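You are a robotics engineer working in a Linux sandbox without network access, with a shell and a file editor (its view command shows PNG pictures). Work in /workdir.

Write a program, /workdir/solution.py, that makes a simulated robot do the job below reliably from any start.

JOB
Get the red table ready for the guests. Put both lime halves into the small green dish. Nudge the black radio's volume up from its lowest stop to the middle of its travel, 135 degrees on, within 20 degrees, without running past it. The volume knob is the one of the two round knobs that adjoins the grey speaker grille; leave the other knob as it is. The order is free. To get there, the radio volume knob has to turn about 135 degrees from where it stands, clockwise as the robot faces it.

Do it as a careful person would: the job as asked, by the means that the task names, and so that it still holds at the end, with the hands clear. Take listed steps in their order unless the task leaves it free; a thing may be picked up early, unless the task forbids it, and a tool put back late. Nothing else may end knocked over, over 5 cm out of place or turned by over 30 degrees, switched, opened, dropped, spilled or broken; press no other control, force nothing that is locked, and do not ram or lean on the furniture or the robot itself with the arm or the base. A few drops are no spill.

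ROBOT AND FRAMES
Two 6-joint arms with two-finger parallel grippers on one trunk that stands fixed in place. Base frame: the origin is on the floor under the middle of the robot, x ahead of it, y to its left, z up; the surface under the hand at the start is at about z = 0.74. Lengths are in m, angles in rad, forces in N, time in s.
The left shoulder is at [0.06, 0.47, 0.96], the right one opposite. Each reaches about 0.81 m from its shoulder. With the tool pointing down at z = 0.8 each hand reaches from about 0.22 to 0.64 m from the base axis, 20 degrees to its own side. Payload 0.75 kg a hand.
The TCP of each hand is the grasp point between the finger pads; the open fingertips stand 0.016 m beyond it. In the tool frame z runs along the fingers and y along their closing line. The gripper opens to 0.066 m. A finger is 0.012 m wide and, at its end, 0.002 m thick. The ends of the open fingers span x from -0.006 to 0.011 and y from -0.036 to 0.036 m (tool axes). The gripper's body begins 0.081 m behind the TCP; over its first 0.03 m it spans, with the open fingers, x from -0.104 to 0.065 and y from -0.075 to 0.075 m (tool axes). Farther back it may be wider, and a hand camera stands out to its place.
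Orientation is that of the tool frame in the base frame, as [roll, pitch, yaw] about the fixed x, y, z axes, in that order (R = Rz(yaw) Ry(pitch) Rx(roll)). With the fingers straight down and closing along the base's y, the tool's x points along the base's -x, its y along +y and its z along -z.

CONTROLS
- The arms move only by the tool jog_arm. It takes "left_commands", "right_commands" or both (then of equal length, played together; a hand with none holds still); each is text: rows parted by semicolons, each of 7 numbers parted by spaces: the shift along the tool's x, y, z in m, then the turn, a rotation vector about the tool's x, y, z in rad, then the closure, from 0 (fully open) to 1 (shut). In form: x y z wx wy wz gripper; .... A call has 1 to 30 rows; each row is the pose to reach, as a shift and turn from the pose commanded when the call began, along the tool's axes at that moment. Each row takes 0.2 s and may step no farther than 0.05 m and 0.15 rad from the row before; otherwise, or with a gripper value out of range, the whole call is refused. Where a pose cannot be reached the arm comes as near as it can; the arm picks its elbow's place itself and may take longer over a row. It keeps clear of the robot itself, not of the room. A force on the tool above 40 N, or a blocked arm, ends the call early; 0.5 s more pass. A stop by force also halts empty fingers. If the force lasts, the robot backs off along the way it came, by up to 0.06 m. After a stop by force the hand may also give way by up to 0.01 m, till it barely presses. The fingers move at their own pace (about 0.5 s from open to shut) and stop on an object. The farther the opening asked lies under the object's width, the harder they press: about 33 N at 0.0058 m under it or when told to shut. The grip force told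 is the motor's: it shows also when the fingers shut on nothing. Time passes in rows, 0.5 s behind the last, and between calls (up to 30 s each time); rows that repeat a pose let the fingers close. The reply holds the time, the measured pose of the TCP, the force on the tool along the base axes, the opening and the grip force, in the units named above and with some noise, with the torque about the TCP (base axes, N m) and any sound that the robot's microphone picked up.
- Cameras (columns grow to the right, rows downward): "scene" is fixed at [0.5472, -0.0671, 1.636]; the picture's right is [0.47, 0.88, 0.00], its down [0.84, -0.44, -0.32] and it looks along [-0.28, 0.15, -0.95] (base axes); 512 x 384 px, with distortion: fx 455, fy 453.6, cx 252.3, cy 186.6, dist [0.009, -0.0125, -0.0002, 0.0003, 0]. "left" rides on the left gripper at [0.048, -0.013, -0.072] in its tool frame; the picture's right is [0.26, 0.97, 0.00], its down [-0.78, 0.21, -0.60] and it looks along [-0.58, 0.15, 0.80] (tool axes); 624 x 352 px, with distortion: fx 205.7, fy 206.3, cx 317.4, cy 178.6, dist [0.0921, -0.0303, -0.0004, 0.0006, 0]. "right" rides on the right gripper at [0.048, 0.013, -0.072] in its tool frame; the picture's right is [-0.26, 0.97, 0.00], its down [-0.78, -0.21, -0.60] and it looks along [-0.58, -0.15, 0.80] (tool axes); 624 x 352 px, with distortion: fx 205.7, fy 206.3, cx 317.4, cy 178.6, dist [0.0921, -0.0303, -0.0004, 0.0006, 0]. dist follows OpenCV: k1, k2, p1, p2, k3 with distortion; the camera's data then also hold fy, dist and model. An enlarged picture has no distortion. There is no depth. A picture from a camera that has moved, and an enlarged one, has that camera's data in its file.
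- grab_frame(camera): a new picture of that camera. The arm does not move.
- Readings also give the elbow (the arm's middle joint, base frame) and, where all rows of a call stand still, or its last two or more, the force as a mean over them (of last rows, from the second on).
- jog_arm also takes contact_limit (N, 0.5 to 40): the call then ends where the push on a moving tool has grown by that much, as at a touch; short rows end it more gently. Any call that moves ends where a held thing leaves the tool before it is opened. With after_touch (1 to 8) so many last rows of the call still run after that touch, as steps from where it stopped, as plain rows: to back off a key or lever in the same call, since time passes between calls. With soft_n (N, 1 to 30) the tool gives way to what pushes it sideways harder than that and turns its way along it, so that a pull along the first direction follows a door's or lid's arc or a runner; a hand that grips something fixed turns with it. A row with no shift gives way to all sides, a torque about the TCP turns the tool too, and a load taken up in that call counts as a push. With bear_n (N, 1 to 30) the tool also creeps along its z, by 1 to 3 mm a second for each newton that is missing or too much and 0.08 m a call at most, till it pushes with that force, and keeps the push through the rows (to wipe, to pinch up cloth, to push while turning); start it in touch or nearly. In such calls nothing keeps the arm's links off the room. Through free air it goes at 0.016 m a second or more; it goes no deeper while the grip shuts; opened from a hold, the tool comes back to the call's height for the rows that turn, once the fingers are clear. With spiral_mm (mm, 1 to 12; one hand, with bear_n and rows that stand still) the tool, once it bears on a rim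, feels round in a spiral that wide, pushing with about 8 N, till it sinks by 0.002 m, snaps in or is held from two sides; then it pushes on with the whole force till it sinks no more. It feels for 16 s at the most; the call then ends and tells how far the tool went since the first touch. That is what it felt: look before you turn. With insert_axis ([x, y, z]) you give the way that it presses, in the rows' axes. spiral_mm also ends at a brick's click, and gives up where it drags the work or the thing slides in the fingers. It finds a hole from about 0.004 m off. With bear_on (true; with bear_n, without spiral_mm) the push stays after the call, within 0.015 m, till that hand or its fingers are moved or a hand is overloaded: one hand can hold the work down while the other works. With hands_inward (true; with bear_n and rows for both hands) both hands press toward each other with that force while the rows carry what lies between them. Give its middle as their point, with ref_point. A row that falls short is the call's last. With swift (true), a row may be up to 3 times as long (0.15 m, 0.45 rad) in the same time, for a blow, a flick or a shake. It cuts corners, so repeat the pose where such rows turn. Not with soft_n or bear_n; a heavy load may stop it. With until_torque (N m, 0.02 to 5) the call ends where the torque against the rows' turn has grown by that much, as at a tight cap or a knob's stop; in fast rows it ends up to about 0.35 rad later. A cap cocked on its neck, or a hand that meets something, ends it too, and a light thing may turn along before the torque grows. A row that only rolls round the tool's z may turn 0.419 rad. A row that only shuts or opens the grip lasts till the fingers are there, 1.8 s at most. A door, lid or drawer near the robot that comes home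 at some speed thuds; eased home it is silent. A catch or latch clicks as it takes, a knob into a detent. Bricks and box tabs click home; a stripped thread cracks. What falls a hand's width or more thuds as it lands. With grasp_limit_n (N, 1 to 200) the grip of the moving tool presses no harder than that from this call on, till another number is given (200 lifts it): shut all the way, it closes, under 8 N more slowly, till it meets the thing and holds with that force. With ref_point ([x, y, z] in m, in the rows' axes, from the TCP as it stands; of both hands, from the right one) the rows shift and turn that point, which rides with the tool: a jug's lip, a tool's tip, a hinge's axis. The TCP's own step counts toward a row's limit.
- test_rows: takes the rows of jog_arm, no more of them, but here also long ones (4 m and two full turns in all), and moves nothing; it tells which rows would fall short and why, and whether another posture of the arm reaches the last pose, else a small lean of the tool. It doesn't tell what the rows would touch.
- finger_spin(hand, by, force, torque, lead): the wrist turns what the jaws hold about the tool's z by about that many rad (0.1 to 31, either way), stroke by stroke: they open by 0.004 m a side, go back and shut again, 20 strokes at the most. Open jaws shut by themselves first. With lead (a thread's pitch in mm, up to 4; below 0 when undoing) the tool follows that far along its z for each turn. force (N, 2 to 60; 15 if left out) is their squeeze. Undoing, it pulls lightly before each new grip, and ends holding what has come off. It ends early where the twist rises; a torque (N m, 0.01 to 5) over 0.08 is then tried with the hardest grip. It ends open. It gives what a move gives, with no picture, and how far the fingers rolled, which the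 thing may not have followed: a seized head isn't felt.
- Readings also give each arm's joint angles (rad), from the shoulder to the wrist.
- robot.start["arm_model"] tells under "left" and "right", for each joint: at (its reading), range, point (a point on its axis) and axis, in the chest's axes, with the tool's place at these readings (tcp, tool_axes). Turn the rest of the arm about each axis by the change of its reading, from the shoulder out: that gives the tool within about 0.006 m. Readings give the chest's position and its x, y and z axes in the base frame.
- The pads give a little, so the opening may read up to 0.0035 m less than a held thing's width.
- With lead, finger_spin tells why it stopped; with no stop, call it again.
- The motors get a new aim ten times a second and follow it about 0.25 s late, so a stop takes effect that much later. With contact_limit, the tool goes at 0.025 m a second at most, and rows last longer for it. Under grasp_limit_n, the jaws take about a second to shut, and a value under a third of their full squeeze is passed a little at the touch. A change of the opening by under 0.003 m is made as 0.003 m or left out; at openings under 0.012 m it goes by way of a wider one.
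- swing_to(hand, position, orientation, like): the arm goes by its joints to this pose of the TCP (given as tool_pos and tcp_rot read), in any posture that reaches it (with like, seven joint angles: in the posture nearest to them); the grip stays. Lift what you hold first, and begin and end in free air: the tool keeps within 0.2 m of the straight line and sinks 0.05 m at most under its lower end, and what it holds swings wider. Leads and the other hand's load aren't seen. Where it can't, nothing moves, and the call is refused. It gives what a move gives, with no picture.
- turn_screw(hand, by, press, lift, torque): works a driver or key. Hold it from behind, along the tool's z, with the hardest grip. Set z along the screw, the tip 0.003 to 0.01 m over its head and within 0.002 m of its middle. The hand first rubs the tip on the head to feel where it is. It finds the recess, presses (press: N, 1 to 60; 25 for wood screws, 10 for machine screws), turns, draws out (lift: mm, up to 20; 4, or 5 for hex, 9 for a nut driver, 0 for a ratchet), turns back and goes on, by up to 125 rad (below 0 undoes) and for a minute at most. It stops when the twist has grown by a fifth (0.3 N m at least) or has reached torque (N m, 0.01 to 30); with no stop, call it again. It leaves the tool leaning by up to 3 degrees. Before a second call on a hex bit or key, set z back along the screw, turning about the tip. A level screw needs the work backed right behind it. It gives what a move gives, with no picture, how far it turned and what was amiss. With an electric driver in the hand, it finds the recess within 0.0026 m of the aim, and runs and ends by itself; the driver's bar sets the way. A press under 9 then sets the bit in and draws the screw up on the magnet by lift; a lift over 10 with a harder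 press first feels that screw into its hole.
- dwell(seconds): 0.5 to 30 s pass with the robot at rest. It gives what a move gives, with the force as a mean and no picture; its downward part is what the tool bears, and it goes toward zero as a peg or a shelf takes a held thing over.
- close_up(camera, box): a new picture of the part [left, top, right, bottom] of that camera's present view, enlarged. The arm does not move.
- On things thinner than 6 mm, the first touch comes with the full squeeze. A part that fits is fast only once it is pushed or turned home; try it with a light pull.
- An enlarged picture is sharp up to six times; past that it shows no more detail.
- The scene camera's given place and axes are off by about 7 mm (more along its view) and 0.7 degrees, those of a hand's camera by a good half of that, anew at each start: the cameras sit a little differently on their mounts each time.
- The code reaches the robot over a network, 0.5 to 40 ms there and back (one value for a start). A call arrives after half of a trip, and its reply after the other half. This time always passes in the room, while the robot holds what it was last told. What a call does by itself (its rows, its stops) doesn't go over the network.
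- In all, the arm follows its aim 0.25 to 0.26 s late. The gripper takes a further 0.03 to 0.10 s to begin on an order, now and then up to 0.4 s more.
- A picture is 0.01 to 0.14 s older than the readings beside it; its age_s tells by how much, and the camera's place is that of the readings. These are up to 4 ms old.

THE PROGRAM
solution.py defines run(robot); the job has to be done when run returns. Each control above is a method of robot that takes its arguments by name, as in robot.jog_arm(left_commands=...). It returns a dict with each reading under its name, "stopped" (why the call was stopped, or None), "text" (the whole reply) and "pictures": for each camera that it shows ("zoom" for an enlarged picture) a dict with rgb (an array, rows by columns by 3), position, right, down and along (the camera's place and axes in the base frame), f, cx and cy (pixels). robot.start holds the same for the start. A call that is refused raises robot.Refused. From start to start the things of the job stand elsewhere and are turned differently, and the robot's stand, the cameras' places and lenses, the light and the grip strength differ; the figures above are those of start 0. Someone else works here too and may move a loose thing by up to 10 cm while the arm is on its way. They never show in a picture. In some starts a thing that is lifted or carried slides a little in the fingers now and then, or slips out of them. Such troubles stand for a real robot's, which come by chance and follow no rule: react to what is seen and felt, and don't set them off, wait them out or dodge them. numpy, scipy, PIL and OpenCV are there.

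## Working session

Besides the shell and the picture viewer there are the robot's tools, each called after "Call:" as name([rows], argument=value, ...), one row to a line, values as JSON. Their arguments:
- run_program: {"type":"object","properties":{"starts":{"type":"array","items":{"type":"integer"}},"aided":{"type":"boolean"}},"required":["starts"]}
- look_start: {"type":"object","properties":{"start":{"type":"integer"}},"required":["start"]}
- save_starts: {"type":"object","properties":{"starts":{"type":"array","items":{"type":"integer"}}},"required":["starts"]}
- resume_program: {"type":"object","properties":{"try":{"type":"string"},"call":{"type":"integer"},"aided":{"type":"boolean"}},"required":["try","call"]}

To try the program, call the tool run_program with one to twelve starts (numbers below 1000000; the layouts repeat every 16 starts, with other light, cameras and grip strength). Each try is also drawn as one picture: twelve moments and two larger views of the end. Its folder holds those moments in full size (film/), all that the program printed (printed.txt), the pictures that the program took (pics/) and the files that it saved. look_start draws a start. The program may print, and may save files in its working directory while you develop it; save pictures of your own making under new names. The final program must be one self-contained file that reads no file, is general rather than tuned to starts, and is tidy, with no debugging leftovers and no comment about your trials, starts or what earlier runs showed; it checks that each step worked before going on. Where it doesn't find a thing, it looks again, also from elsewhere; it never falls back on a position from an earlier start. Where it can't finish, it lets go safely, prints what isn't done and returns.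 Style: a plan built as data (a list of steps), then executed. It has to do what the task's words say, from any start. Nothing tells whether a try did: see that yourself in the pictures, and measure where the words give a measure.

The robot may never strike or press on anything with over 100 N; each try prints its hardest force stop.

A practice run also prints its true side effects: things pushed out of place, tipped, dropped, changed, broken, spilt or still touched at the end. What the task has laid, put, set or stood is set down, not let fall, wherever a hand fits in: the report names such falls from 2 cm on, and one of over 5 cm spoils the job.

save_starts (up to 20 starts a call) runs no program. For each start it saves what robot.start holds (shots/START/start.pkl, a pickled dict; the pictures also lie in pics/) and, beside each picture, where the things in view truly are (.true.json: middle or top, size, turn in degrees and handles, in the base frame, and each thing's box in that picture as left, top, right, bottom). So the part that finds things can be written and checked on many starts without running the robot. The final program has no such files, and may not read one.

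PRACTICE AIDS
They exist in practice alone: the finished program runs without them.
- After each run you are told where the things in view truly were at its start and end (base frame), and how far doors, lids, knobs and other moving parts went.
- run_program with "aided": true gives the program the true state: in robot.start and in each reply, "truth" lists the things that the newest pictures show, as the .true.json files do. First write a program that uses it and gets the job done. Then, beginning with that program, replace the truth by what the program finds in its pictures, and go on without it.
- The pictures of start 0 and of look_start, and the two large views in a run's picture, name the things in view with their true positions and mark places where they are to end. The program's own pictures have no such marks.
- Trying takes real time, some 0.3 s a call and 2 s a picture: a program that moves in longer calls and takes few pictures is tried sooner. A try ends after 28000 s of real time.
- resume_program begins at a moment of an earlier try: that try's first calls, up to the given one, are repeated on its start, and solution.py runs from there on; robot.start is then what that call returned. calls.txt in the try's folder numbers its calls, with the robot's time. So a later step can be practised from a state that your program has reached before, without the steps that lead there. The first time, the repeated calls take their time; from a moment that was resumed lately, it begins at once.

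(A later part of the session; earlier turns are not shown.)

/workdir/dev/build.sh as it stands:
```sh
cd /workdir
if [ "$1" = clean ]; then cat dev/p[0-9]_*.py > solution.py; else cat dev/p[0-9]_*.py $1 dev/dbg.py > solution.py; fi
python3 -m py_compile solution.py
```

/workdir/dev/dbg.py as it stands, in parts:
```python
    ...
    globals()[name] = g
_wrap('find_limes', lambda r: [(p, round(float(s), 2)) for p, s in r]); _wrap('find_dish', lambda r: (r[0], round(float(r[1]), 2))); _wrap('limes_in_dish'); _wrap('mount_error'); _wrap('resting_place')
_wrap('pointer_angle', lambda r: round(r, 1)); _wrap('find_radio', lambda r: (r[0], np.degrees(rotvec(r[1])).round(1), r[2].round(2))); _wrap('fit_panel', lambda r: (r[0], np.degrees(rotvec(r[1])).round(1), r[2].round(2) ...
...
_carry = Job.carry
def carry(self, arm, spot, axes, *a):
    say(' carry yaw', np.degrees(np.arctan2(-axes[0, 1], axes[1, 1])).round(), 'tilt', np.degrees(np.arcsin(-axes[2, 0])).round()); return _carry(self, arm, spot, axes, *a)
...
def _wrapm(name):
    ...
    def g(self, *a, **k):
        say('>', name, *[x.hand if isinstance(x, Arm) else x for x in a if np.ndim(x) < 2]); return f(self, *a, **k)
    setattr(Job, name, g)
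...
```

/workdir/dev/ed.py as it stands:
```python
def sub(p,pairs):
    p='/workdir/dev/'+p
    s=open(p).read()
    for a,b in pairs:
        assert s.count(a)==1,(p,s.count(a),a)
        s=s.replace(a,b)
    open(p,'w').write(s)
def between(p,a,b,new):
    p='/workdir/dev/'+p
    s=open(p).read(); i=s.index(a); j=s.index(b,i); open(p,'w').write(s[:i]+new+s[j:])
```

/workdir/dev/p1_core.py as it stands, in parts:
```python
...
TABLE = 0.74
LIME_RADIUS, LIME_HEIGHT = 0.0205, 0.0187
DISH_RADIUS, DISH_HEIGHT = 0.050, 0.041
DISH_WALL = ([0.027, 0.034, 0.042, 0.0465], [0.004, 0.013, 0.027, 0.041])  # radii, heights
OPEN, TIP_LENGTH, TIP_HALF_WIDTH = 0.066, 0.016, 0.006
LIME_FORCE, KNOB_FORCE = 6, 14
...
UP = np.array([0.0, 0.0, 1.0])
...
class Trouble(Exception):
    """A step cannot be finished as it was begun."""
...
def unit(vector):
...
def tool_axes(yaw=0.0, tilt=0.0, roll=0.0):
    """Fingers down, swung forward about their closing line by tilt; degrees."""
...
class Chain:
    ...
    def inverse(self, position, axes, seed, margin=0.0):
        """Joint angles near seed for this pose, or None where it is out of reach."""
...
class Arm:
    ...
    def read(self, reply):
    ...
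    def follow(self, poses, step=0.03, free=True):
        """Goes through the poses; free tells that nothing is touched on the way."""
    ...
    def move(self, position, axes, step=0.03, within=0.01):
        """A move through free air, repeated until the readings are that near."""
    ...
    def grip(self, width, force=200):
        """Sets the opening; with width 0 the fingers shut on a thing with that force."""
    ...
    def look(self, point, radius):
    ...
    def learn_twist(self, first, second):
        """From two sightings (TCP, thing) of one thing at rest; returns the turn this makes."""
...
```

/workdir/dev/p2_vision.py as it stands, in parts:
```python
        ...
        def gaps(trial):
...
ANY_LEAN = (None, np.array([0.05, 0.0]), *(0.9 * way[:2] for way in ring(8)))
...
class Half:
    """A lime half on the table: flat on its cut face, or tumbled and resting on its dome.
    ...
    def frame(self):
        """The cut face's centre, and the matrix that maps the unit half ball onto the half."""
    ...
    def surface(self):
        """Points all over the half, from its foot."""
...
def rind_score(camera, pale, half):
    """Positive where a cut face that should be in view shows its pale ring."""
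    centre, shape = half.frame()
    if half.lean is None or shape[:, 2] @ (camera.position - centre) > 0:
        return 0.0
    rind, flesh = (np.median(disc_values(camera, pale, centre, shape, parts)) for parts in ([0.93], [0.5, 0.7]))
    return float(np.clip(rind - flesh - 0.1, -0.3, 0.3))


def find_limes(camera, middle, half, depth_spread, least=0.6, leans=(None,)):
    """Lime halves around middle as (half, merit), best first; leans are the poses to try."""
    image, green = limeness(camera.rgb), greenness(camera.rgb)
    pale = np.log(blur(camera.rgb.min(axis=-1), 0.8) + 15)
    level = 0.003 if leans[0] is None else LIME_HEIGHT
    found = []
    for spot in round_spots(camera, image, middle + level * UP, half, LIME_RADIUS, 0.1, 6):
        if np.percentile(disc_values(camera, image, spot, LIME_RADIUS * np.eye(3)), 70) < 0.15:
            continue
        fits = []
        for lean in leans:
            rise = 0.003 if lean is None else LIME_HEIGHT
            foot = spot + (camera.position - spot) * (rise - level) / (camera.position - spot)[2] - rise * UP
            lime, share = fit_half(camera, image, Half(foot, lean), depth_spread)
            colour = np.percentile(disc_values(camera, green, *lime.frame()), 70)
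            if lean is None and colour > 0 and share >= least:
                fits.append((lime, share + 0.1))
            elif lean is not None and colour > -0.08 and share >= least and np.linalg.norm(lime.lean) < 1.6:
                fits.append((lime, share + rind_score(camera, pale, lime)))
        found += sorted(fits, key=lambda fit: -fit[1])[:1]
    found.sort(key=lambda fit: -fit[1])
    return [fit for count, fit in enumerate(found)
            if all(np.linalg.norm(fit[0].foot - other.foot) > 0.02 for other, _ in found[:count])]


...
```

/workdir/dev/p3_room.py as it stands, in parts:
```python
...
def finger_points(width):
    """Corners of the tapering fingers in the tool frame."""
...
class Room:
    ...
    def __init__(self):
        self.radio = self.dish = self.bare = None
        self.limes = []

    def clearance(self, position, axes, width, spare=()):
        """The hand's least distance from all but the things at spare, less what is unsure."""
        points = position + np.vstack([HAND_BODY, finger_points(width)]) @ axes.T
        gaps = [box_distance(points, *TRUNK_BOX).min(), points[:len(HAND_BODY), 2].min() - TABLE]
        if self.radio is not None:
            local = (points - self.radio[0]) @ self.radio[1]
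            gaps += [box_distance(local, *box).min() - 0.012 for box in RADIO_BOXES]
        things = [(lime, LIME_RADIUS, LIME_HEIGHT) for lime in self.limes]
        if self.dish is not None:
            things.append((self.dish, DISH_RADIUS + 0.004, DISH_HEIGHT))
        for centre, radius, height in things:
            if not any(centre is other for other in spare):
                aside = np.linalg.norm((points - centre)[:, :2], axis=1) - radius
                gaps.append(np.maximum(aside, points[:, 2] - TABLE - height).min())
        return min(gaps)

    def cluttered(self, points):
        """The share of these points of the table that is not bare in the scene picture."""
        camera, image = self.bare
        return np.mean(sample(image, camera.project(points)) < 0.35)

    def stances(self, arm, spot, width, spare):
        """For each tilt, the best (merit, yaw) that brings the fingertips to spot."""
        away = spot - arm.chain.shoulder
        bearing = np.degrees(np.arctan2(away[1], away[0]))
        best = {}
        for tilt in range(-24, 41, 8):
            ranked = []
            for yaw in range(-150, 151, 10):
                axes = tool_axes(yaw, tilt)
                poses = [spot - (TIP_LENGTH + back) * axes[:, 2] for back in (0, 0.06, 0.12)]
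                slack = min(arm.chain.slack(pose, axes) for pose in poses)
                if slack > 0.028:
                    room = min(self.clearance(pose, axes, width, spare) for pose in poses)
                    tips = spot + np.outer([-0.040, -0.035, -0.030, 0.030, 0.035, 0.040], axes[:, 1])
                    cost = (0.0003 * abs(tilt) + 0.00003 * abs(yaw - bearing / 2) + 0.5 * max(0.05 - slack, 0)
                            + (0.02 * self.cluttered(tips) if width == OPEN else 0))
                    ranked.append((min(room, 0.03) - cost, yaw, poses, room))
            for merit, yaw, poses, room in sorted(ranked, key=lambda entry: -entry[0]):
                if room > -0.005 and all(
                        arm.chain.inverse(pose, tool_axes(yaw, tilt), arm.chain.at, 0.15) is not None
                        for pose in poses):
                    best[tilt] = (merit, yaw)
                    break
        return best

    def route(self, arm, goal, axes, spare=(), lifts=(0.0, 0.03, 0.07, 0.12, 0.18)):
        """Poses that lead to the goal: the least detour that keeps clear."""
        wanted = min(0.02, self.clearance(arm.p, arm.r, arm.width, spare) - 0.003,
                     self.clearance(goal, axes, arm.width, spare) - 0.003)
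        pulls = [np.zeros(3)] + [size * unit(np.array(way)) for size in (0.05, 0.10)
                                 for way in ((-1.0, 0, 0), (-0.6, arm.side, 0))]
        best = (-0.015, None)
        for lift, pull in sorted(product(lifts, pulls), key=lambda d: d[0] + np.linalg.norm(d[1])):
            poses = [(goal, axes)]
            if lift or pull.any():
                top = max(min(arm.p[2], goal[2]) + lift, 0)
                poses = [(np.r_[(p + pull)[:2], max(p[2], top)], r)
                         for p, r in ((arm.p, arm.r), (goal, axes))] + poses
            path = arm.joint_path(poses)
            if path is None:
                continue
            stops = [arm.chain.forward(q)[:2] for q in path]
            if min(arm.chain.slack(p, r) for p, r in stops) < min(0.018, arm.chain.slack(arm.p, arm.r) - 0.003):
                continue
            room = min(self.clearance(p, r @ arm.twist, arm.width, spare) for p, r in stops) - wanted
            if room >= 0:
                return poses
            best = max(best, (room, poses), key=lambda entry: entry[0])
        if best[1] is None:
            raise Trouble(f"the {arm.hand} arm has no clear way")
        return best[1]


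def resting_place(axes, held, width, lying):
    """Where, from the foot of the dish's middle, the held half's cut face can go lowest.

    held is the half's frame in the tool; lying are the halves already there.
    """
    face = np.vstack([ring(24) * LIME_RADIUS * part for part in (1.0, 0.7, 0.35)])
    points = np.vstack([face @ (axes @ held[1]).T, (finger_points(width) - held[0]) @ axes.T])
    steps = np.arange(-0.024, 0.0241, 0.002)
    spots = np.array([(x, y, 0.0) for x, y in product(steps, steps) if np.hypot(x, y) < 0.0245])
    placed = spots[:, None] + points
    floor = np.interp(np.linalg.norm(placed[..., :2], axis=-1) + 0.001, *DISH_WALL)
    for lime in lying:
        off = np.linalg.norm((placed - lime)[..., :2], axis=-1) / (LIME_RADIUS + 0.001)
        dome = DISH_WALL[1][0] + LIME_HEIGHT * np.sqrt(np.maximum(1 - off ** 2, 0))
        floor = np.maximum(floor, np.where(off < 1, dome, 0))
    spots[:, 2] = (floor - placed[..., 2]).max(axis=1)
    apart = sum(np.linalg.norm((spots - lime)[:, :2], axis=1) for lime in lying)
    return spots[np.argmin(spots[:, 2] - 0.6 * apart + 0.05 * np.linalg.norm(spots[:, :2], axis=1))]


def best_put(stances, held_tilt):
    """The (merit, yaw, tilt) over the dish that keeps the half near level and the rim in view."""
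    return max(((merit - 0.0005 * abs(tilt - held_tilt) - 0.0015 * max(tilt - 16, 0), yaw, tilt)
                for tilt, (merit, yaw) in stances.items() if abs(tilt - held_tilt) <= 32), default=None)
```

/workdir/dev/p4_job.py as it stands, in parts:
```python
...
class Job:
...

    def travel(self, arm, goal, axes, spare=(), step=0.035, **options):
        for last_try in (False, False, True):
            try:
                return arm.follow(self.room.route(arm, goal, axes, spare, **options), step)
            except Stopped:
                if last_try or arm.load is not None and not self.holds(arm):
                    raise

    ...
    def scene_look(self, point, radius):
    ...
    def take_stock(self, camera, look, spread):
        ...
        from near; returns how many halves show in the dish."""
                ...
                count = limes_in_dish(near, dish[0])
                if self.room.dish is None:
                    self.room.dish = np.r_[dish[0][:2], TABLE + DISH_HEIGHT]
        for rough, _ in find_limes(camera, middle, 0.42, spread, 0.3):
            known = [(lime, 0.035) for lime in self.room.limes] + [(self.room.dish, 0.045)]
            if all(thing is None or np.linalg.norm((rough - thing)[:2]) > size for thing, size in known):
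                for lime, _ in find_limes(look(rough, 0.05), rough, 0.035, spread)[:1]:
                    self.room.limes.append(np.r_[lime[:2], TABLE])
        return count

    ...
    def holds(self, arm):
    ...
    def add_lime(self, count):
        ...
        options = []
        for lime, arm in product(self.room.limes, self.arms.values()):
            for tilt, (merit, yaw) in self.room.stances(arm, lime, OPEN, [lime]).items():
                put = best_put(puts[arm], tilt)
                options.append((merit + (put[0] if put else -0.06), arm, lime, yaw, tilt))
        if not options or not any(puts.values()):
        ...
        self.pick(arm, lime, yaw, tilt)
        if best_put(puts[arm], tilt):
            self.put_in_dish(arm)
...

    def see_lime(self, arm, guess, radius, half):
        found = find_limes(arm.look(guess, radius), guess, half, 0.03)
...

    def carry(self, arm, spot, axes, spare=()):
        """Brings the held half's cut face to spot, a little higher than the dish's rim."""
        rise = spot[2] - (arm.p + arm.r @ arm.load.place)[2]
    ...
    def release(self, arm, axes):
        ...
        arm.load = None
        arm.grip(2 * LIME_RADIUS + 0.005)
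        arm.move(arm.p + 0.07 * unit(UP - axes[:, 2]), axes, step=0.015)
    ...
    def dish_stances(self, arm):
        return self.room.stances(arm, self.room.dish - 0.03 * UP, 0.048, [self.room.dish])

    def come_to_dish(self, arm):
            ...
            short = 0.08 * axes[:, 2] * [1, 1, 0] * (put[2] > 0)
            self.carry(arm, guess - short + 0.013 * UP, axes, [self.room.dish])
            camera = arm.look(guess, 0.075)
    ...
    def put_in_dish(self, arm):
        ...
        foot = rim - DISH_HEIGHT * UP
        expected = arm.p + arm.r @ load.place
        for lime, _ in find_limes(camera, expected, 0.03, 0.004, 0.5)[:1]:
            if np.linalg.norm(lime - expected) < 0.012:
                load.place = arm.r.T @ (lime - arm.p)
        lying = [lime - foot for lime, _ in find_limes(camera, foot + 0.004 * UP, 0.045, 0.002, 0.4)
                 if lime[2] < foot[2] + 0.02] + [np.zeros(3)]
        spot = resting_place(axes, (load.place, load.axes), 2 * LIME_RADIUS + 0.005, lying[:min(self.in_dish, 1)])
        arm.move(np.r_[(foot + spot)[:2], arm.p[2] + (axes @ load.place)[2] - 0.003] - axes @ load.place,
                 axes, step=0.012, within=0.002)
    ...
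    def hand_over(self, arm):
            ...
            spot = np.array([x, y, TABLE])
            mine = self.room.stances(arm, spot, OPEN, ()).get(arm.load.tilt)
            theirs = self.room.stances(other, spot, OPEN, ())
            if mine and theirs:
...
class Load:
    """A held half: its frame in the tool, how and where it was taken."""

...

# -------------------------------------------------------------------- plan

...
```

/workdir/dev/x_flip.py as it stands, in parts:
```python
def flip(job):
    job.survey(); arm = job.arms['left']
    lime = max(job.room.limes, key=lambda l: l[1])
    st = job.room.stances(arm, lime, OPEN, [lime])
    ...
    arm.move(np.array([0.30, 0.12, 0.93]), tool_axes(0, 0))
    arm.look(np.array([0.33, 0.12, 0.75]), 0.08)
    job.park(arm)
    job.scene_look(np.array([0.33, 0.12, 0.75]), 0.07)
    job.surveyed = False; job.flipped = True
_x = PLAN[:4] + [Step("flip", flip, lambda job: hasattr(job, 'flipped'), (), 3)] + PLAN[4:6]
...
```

View /workdir/v.png

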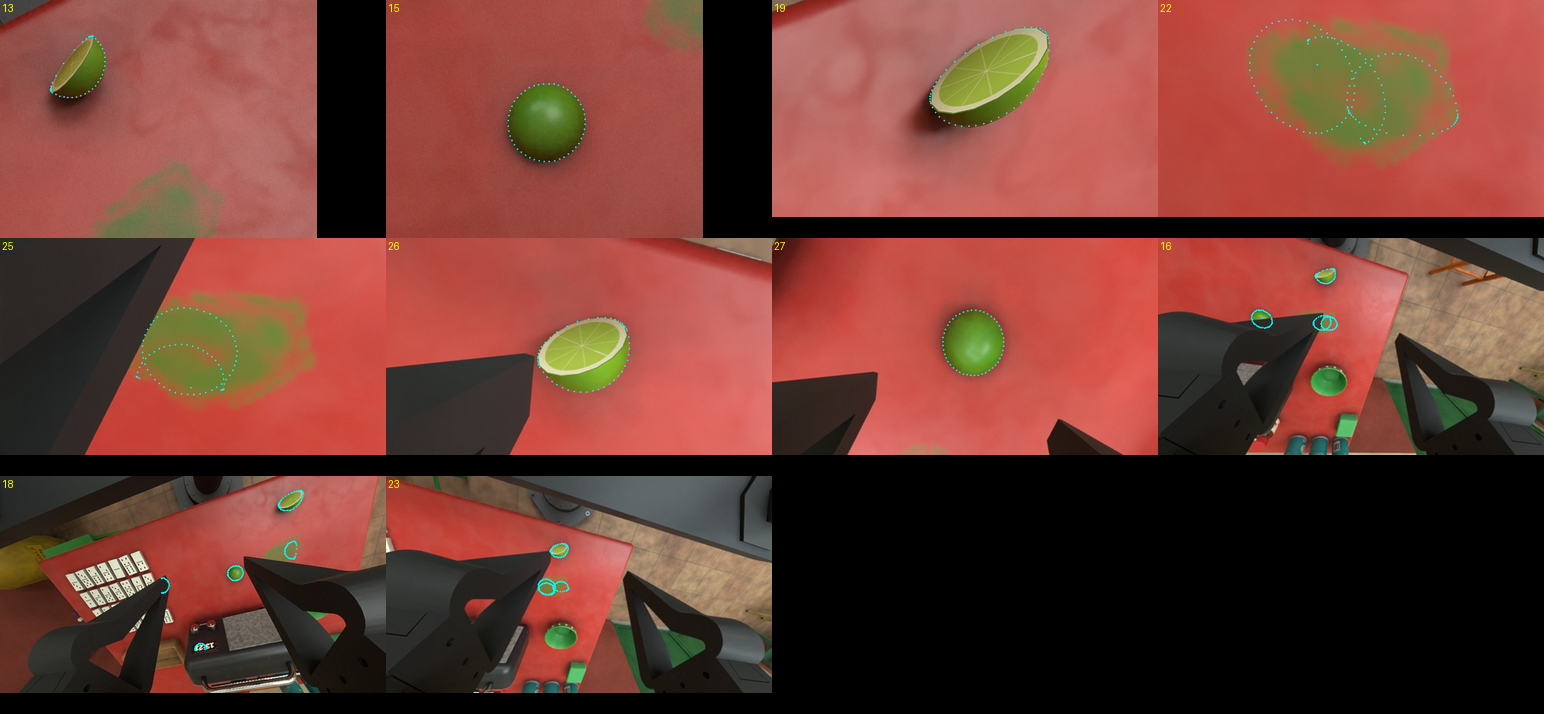

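```bash
cd /workdir; python3 - <<'E'
exec(open('dev/ed.py').read())
sub('p2_vision.py',[("-0.3, 0.3))","-0.3, 0.4))"),("share + 0.1))","share + 0.2))"),("np.linalg.norm(lime.lean) < 1.6","np.linalg.norm(lime.lean) < 1.9")])
between('p3_room.py',"        things = [(lime, LIME","    def cluttered(",'''        things = [(lime.foot, LIME_RADIUS, lime.surface()[:, 2].max())
                  for lime in self.limes if lime is not spare]
        if self.dish is not None and self.dish is not spare:
            things.append((self.dish, DISH_RADIUS + 0.002, DISH_HEIGHT))
        for centre, radius, height in things:
            aside = np.linalg.norm((points - centre)[:, :2], axis=1) - radius
            gaps.append(np.maximum(aside, points[:, 2] - TABLE - height).min())
        return min(gaps)

''')
between('p3_room.py',"    def stances(","    def route(",'''    def stances(self, arm, spot, width, spare=None):
        """For each tilt, the best (merit, yaw) that brings the fingertips to spot.

        spare is the thing at spot; a leaning half is taken along its level diameter.
        """
        away = spot - arm.chain.shoulder
        bearing = np.degrees(np.arctan2(away[1], away[0]))
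        dome = unit(spare.frame()[1][:, 2]) if isinstance(spare, Half) else UP
        best = {}
        for tilt in range(-24, 41, 8):
            ranked = []
            for yaw in range(-150, 151, 10):
                axes = tool_axes(yaw, tilt)
                poses = [spot - (TIP_LENGTH + back) * axes[:, 2] for back in (0, 0.06, 0.12)]
                slack = min(arm.chain.slack(pose, axes) for pose in poses)
                askew = abs(dome @ axes[:, 1])
                if slack > 0.028 and askew < 0.45:
                    room = min(self.clearance(pose, axes, width, spare) for pose in poses)
                    tips = spot + np.outer([-0.040, -0.035, -0.030, 0.030, 0.035, 0.040], axes[:, 1])
                    cost = (0.0003 * abs(tilt) + 0.00003 * abs(yaw - bearing / 2) + 0.5 * max(0.05 - slack, 0)
                            + 0.05 * askew + (0.02 * self.cluttered(tips) if width == OPEN else 0))
                    ranked.append((min(room, 0.03) - cost, yaw, poses, room))
            for merit, yaw, poses, room in sorted(ranked, key=lambda entry: -entry[0]):
                if room > -0.005 and all(
                        arm.chain.inverse(pose, tool_axes(yaw, tilt), arm.chain.at, 0.15) is not None
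                        for pose in poses):
                    best[tilt] = (merit, yaw)
                    break
        return best

''')
between('p3_room.py',"def resting_place(","def best_put(",'''def resting_place(axes, load, lying):
    """Where, from the dish's foot, the held half's foot goes low and leaves the other room.

    lying is the place of the half that is already there, or None.
    """
    points = np.vstack([load.surface, finger_points(RELEASE) - load.place]) @ axes.T
    steps = np.arange(-0.024, 0.0241, 0.002)
    spots = np.array([(x, y, 0.0) for x, y in product(steps, steps) if np.hypot(x, y) < 0.0245])
    placed = spots[:, None] + points
    floor = np.interp(np.linalg.norm(placed[..., :2], axis=-1) + 0.001, *DISH_WALL)
    if lying is not None:
        off = np.linalg.norm((placed - lying)[..., :2], axis=-1) / (LIME_RADIUS + 0.001)
        dome = DISH_WALL[1][0] + LIME_HEIGHT * np.sqrt(np.maximum(1 - off ** 2, 0))
        floor = np.maximum(floor, np.where(off < 1, dome, 0))
    spots[:, 2] = (floor - placed[..., 2]).max(axis=1)
    apart = np.linalg.norm((spots - (0 if lying is None else lying))[:, :2], axis=1)
    return spots[np.argmin(spots[:, 2] - 0.6 * apart)]


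''')
sub('p3_room.py',[("def clearance(self, position, axes, width, spare=()):","def clearance(self, position, axes, width, spare=None):"),
 ("from all but the things at spare, less","from all things but spare, less"),
 ("def route(self, arm, goal, axes, spare=(),","def route(self, arm, goal, axes, spare=None,"),
 ("        self.limes = []\n","        self.limes, self.lying = [], np.zeros(3)\n")])
sub('p1_core.py',[("OPEN, TIP_LENGTH, TIP_HALF_WIDTH = 0.066, 0.016, 0.006","OPEN, RELEASE, TIP_LENGTH, TIP_HALF_WIDTH = 0.066, 0.046, 0.016, 0.006")])
J='p4_job.py'
sub(J,[("def travel(self, arm, goal, axes, spare=(),","def travel(self, arm, goal, axes, spare=None,"),
("def carry(self, arm, spot, axes, spare=()):","def carry(self, arm, spot, axes, spare=None):"),
("Brings the held half's cut face to spot","Brings the held half's foot to spot"),
("arm.grip(2 * LIME_RADIUS + 0.005)","arm.grip(RELEASE)"),
("self.room.dish - 0.03 * UP, 0.048, [self.room.dish])","self.room.dish - 0.03 * UP, RELEASE, self.room.dish)"),
("axes, [self.room.dish])","axes, self.room.dish)"),
("self.room.stances(arm, lime, OPEN, [lime])","self.room.stances(arm, lime.foot, OPEN, lime)"),
("options.append((merit + (put[0] if put else -0.06), arm, lime, yaw, tilt))","merit += (put[0] if put else -0.06) - 0.02 * (lime.lean is not None)\n                options.append((merit, arm, lime, yaw, tilt))"),
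("if best_put(puts[arm], tilt):","if best_put(puts[arm], arm.load.tilt):"),
("self.room.stances(arm, spot, OPEN, ())","self.room.stances(arm, spot, OPEN)"),
("self.room.stances(other, spot, OPEN, ())","self.room.stances(other, spot, OPEN)"),
('''                if self.room.dish is None:
                    self.room.dish = np.r_[dish[0][:2], TABLE + DISH_HEIGHT]
''','''                if self.room.dish is None:
                    self.room.dish = np.r_[dish[0][:2], TABLE + DISH_HEIGHT]
                    floor = dish[0] - (DISH_HEIGHT - DISH_WALL[1][0]) * UP
                    for lime, _ in find_limes(near, floor, 0.03, 0.0003, 0.4)[:count and 1]:
                        self.room.lying = lime.foot - floor
'''),
('''        for rough, _ in find_limes(camera, middle, 0.42, spread, 0.3):
            known = [(lime, 0.035) for lime in self.room.limes] + [(self.room.dish, 0.045)]
            if all(thing is None or np.linalg.norm((rough - thing)[:2]) > size for thing, size in known):
                for lime, _ in find_limes(look(rough, 0.05), rough, 0.035, spread)[:1]:
                    self.room.limes.append(np.r_[lime[:2], TABLE])
''','''        for rough, _ in find_limes(camera, middle, 0.42, spread, 0.3, ANY_LEAN):
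            spot = rough.foot
            known = [(lime.foot, 0.035) for lime in self.room.limes] + [(self.room.dish, 0.045)]
            if abs(spot[2] - TABLE) < 0.035 and all(
                    thing is None or np.linalg.norm((spot - thing)[:2]) > size for thing, size in known):
                for lime, _ in find_limes(look(spot, 0.05), spot, 0.035, spread, 0.65, ANY_LEAN)[:1]:
                    self.room.limes.append(Half(np.r_[lime.foot[:2], TABLE], lime.lean))
'''),
])
between(J,"    def see_lime(","    def carry(",'''    def see_lime(self, arm, guess, radius, leans=None):
        camera = arm.look(guess.frame()[0], radius)
        found = find_limes(camera, guess.foot, radius, 0.03, leans=leans or (guess.lean,))
        if not found or np.linalg.norm((found[0][0].foot - guess.foot)[:2]) > 0.04:
            raise Trouble("the half is no longer where it was seen")
        return found[0][0]

    def grasp_point(self, lime, axes, back=0.0):
        """The TCP's place for a grip on the cut face's rim, drawn back along the fingers."""
        if lime.lean is not None:
            return lime.frame()[0] - (TIP_LENGTH - 0.009 + back) * axes[:, 2]
        lead = -0.008 * axes[2, 0]
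        height = 0.002 + (TIP_HALF_WIDTH - abs(lead)) * abs(axes[2, 0]) - 0.001 * min(self.misses, 2)
        return lime.foot + height * UP - axes @ [lead, 0, TIP_LENGTH + back]

    def come_to_lime(self, arm, listed, yaw, tilt):
        """Brings the open hand over the half, turned to suit how it is seen to lie from there."""
        for _ in range(2):
            axes = tool_axes(yaw, tilt)
            self.travel(arm, self.grasp_point(listed, axes, 0.125), axes)
            arm.move(self.grasp_point(listed, axes, 0.105), axes)
            lime = self.see_lime(arm, listed, 0.06, ANY_LEAN)
            if abs(unit(lime.frame()[1][:, 2]) @ axes[:, 1]) < 0.25:
                break
            listed.lean = lime.lean
            stances = self.room.stances(arm, listed.foot, OPEN, listed)
            if not stances:
                raise Trouble("the half cannot be taken as it lies")
            (_, yaw), tilt = max((stance, lean) for lean, stance in stances.items())
        return lime, axes

    def pick(self, arm, listed, yaw, tilt):
        lime, axes = self.come_to_lime(arm, listed, yaw, tilt)
        first = (arm.p, lime.foot)
        arm.move(self.grasp_point(lime, axes, 0.045), axes, step=0.02)
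        lime = self.see_lime(arm, lime, 0.045)
        lime.foot = arm.p + arm.learn_twist(first, (arm.p, lime.foot)) @ (lime.foot - arm.p)
        for _ in range(3):
            arm.move(self.grasp_point(lime, axes, 0.024), axes, step=0.012, within=0.003)
            lime = self.see_lime(arm, lime, 0.04)
            arm.follow([(self.grasp_point(lime, axes), axes)], step=0.008, free=False)
            lime = self.see_lime(arm, lime, 0.035)
            off = arm.r.T @ (self.grasp_point(lime, axes) - arm.p)
            if np.all(np.abs(off) < [0.003, 0.006, 0.003]):
                break
        else:
            raise Trouble("the fingers do not come down around the half")
        hold = arm.r.T @ (lime.foot - arm.p) * [1, 0, 1]
        arm.grip(0, LIME_FORCE)
        for _ in range(3):
            if arm.width < 2 * LIME_RADIUS + 0.002:
                break
            arm.follow([(arm.p + 0.002 * UP, axes)], free=False)
            arm.grip(0, LIME_FORCE)
        home = arm.p + arm.r @ hold
        arm.load = Load(hold, lime.surface() @ arm.r, lime.lean is None, home, axes, home - listed.foot)
        self.room.limes.remove(listed)
        self.misses += 1
        if self.holds(arm):
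            arm.follow([(arm.p + 0.014 * UP, axes)], step=0.007)
        if not self.holds(arm):
            raise Trouble("the half slid out of the fingers")
        self.misses = 0

''')
between(J,"        expected = arm.p + arm.r @ load.place","        arm.move(np.r_[(foot + spot)",'''        expected = arm.p + arm.r @ load.place
        for lime, _ in find_limes(camera, expected, 0.03, 0.004)[:load.flat]:
            if np.linalg.norm(lime.foot - expected) < 0.012:
                load.place = arm.r.T @ (lime.foot - arm.p)
        spot = resting_place(axes, load, self.room.lying if self.in_dish else None)
''')
between(J,'    """A held half: its frame',"# -------------------------------------------------------------------- plan",'''    """A held half: its foot and surface in the tool frame, and how and where it was taken.

    shift is how far the hand found it from where the scene camera had.
    """

    place: np.ndarray
    surface: np.ndarray
    flat: bool
    home: np.ndarray
    home_axes: np.ndarray
    shift: np.ndarray

    @property
    def tilt(self):
        return int(round(np.degrees(np.arcsin(-self.home_axes[2, 0]))))


''')
s=open('dev/dbg.py').read()
s=s.replace("[(p, round(float(s), 2)) for p, s in r]","[(p.foot, '' if p.lean is None else np.degrees(p.lean).round(), round(float(s), 2)) for p, s in r]")
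s=s.replace("x.hand if isinstance(x, Arm) else x","x.hand if isinstance(x, Arm) else x.foot if isinstance(x, Half) else x")
open('dev/dbg.py','w').write(s)
s=open('dev/x_flip.py').read()
s=s.replace("key=lambda l: l[1]","key=lambda l: l.foot[1]").replace("stances(arm, lime, OPEN, [lime])","stances(arm, lime.foot, OPEN, lime)").replace("    arm.look(np.array([0.33, 0.12, 0.75]), 0.08)\n","").replace("    job.scene_look(np.array([0.33, 0.12, 0.75]), 0.07)\n","")
open('dev/x_flip.py','w').write(s)
E
sh dev/build.sh dev/x_flip.py
```

```text
(no output)
```

Call:
run_program(starts=[0,6,10])

```text
start 0: the program ran to its end; ended at 174 s after 119 calls; force stops 0; side effects: none; picture: runs/010_start0/film.png
truly, at the start (base frame, m): lime half middle [0.403, -0.054, 0.75], turned -124.0 degrees; lime dish middle [0.537, 0.128, 0.76], turned -73.0 degrees; lime half middle [0.346, 0.11, 0.75], turned 77.0 degrees; radio volume knob middle [0.511, -0.152, 0.796], turned to 0.0 degrees (shut 0.0, open 270.0); radio middle [0.562, -0.1, 0.836], turned -90.0 degrees; radio tuning knob middle [0.511, -0.199, 0.796], turned to 0.0 degrees (shut 0.0, open 270.0); domino 1-3 middle [0.42, -0.286, 0.744], turned 91.0 degrees; domino 3-3 middle [0.36, -0.286, 0.744], turned 87.0 degrees; domino 6-6 middle [0.48, -0.286, 0.744], turned 86.0 degrees; domino 0-4 middle [0.3, -0.286, 0.744], turned 92.0 degrees; domino 1-2 middle [0.42, -0.32, 0.744], turned 93.0 degrees; domino 1-6 middle [0.36, -0.32, 0.744], turned 89.0 degrees; domino 0-1 middle [0.48, -0.32, 0.744], turned 88.0 degrees; domino 4-6 middle [0.3, -0.32, 0.744], turned 94.0 degrees; domino 0-6 middle [0.42, -0.354, 0.744], turned 86.0 degrees; domino 4-5 middle [0.36, -0.354, 0.744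], turned 91.0 degrees
truly, at the end (base frame, m): lime half middle [0.533, 0.123, 0.754], turned -154.0 degrees; lime dish middle [0.534, 0.131, 0.76], turned -72.0 degrees; lime half middle [0.534, 0.157, 0.763], turned 166.0 degrees; radio volume knob middle [0.511, -0.152, 0.796], turned to 0.0 degrees (shut 0.0, open 270.0); domino 2-6 middle [0.3, -0.422, 0.744], turned 91.0 degrees; domino 2-4 middle [0.3, -0.388, 0.744], turned 89.0 degrees; domino 3-5 middle [0.3, -0.456, 0.744], turned 93.0 degrees; domino 0-0 middle [0.3, -0.354, 0.744], turned 87.0 degrees; domino 0-3 middle [0.3, -0.49, 0.744], turned 86.0 degrees; domino 2-5 middle [0.36, -0.422, 0.744], turned 86.0 degrees; domino 3-4 middle [0.36, -0.388, 0.744], turned 93.0 degrees; domino 4-6 middle [0.3, -0.32, 0.744], turned 94.0 degrees; domino 2-3 middle [0.36, -0.456, 0.744], turned 88.0 degrees; domino 4-5 middle [0.36, -0.354, 0.744], turned 91.0 degrees; domino 1-1 middle [0.36, -0.49, 0.744], turned 90.0 degrees; domino 1-6 middle [0.36, -0.32, 0.744], turned 89.0 degrees
truly, parts that move: radio volume knob turns from 0 (shut) to 270 (open) degrees: 0 at the start, 0 to 0 on the way, 0 at the end; radio tuning knob turns from 0 (shut) to 270 (open) degrees: 0 at the start, 0 to 0 on the way, 0 at the end
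flip: the half is no longer where it was seen

start 6: the program ran to its end; ended at 151 s after 106 calls; force stops 0; side effects: none; picture: runs/010_start6/film.png
truly, at the start (base frame, m): lime half middle [0.269, -0.043, 0.75], turned 25.0 degrees; lime dish middle [0.506, 0.22, 0.76], turned 77.0 degrees; lime half middle [0.32, 0.162, 0.75], turned 73.0 degrees; radio volume knob middle [0.511, -0.152, 0.796], turned to 0.0 degrees (shut 0.0, open 270.0); radio middle [0.562, -0.1, 0.836], turned -90.0 degrees; radio tuning knob middle [0.511, -0.199, 0.796], turned to 0.0 degrees (shut 0.0, open 270.0); domino 3-3 middle [0.36, -0.286, 0.744], turned 87.0 degrees; domino 0-4 middle [0.3, -0.286, 0.744], turned 92.0 degrees; domino 1-3 middle [0.42, -0.286, 0.744], turned 91.0 degrees; domino 1-6 middle [0.36, -0.32, 0.744], turned 89.0 degrees; domino 6-6 middle [0.48, -0.286, 0.744], turned 86.0 degrees; domino 4-6 middle [0.3, -0.32, 0.744], turned 94.0 degrees; domino 1-2 middle [0.42, -0.32, 0.744], turned 93.0 degrees; domino 4-5 middle [0.36, -0.354, 0.744], turned 91.0 degrees; domino 0-0 middle [0.3, -0.354, 0.744], turned 87.0 degrees; domino 0-6 middle [0.42, -0.354, 0.744], turned 86.0 degrees
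truly, at the end (base frame, m): lime half middle [0.504, 0.221, 0.754], turned 14.0 degrees; lime dish middle [0.509, 0.219, 0.76], turned 76.0 degrees; lime half middle [0.529, 0.213, 0.764], turned 161.0 degrees; radio volume knob middle [0.511, -0.152, 0.796], turned to 0.0 degrees (shut 0.0, open 270.0); domino 2-6 middle [0.3, -0.422, 0.744], turned 91.0 degrees; domino 2-4 middle [0.3, -0.388, 0.744], turned 89.0 degrees; domino 3-5 middle [0.3, -0.456, 0.744], turned 93.0 degrees; domino 0-0 middle [0.3, -0.354, 0.744], turned 87.0 degrees; domino 0-3 middle [0.3, -0.49, 0.744], turned 86.0 degrees; domino 2-5 middle [0.36, -0.422, 0.744], turned 86.0 degrees; domino 3-4 middle [0.36, -0.388, 0.744], turned 93.0 degrees; domino 2-3 middle [0.36, -0.456, 0.744], turned 88.0 degrees; domino 4-6 middle [0.3, -0.32, 0.744], turned 94.0 degrees; domino 4-5 middle [0.36, -0.354, 0.744], turned 91.0 degrees; domino 1-1 middle [0.36, -0.49, 0.744], turned 90.0 degrees; domino 1-6 middle [0.36, -0.32, 0.744], turned 89.0 degrees
truly, parts that move: radio volume knob turns from 0 (shut) to 270 (open) degrees: 0 at the start, 0 to 0 on the way, 0 at the end; radio tuning knob turns from 0 (shut) to 270 (open) degrees: 0 at the start, 0 to 0 on the way, 0 at the end

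start 10: the program ran to its end; ended at 327 s after 233 calls; force stops 0; side effects: none; picture: runs/010_start10/film.png
truly, at the start (base frame, m): lime half middle [0.302, -0.095, 0.75], turned -17.0 degrees; lime dish middle [0.5, 0.117, 0.76], turned 24.0 degrees; lime half middle [0.351, 0.036, 0.75], turned -150.0 degrees; radio volume knob middle [0.511, -0.202, 0.796], turned to 0.0 degrees (shut 0.0, open 270.0); radio tuning knob middle [0.511, -0.249, 0.796], turned to 0.0 degrees (shut 0.0, open 270.0); domino 1-3 middle [0.42, -0.336, 0.744], turned 91.0 degrees; radio middle [0.562, -0.15, 0.836], turned -90.0 degrees; domino 6-6 middle [0.48, -0.336, 0.744], turned 86.0 degrees; domino 1-2 middle [0.42, -0.37, 0.744], turned 93.0 degrees; domino 3-3 middle [0.36, -0.336, 0.744], turned 87.0 degrees; domino 0-1 middle [0.48, -0.37, 0.744], turned 88.0 degrees; domino 1-6 middle [0.36, -0.37, 0.744], turned 89.0 degrees; domino 0-6 middle [0.42, -0.404, 0.744], turned 86.0 degrees; domino 0-2 middle [0.48, -0.404, 0.744], turned 90.0 degrees; domino 4-5 middle [0.36, -0.404, 0.744], turned 91.0 degrees; domino 0-4 middle [0.3, -0.336, 0.744], turned 92.0 degrees
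truly, at the end (base frame, m): lime half middle [0.502, 0.12, 0.754], turned -28.0 degrees; lime dish middle [0.496, 0.125, 0.76], turned 31.0 degrees; lime half middle [0.49, 0.152, 0.763], turned -176.0 degrees; radio volume knob middle [0.511, -0.202, 0.796], turned to 0.0 degrees (shut 0.0, open 270.0); domino 0-0 middle [0.3, -0.404, 0.744], turned 87.0 degrees; domino 2-4 middle [0.3, -0.438, 0.744], turned 89.0 degrees; domino 4-6 middle [0.3, -0.37, 0.744], turned 94.0 degrees; domino 2-6 middle [0.3, -0.472, 0.744], turned 91.0 degrees; domino 0-4 middle [0.3, -0.336, 0.744], turned 92.0 degrees; domino 3-5 middle [0.3, -0.506, 0.744], turned 93.0 degrees; domino 4-5 middle [0.36, -0.404, 0.744], turned 91.0 degrees; domino 3-4 middle [0.36, -0.438, 0.744], turned 93.0 degrees; domino 1-6 middle [0.36, -0.37, 0.744], turned 89.0 degrees; domino 2-5 middle [0.36, -0.472, 0.744], turned 86.0 degrees; domino 3-3 middle [0.36, -0.336, 0.744], turned 87.0 degrees; domino 0-3 middle [0.3, -0.54, 0.744], turned 86.0 degrees
truly, parts that move: radio volume knob turns from 0 (shut) to 270 (open) degrees: 0 at the start, 0 to 0 on the way, 0 at the end; radio tuning knob turns from 0 (shut) to 270 (open) degrees: 0 at the start, 0 to 0 on the way, 0 at the end
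flip: the left  3 (left hand): the held thing left the tool; 
flip: the left  3 (left hand): the held thing left the tool; 
first: the left  4 (left hand): the held thing left the tool; 
first: the left  9 (left hand): the held thing left the tool; 
first: the fingers do not come down around the half
first: the fingers do not come down around the half
first: the left  5 (left hand): the held thing left the tool;
```

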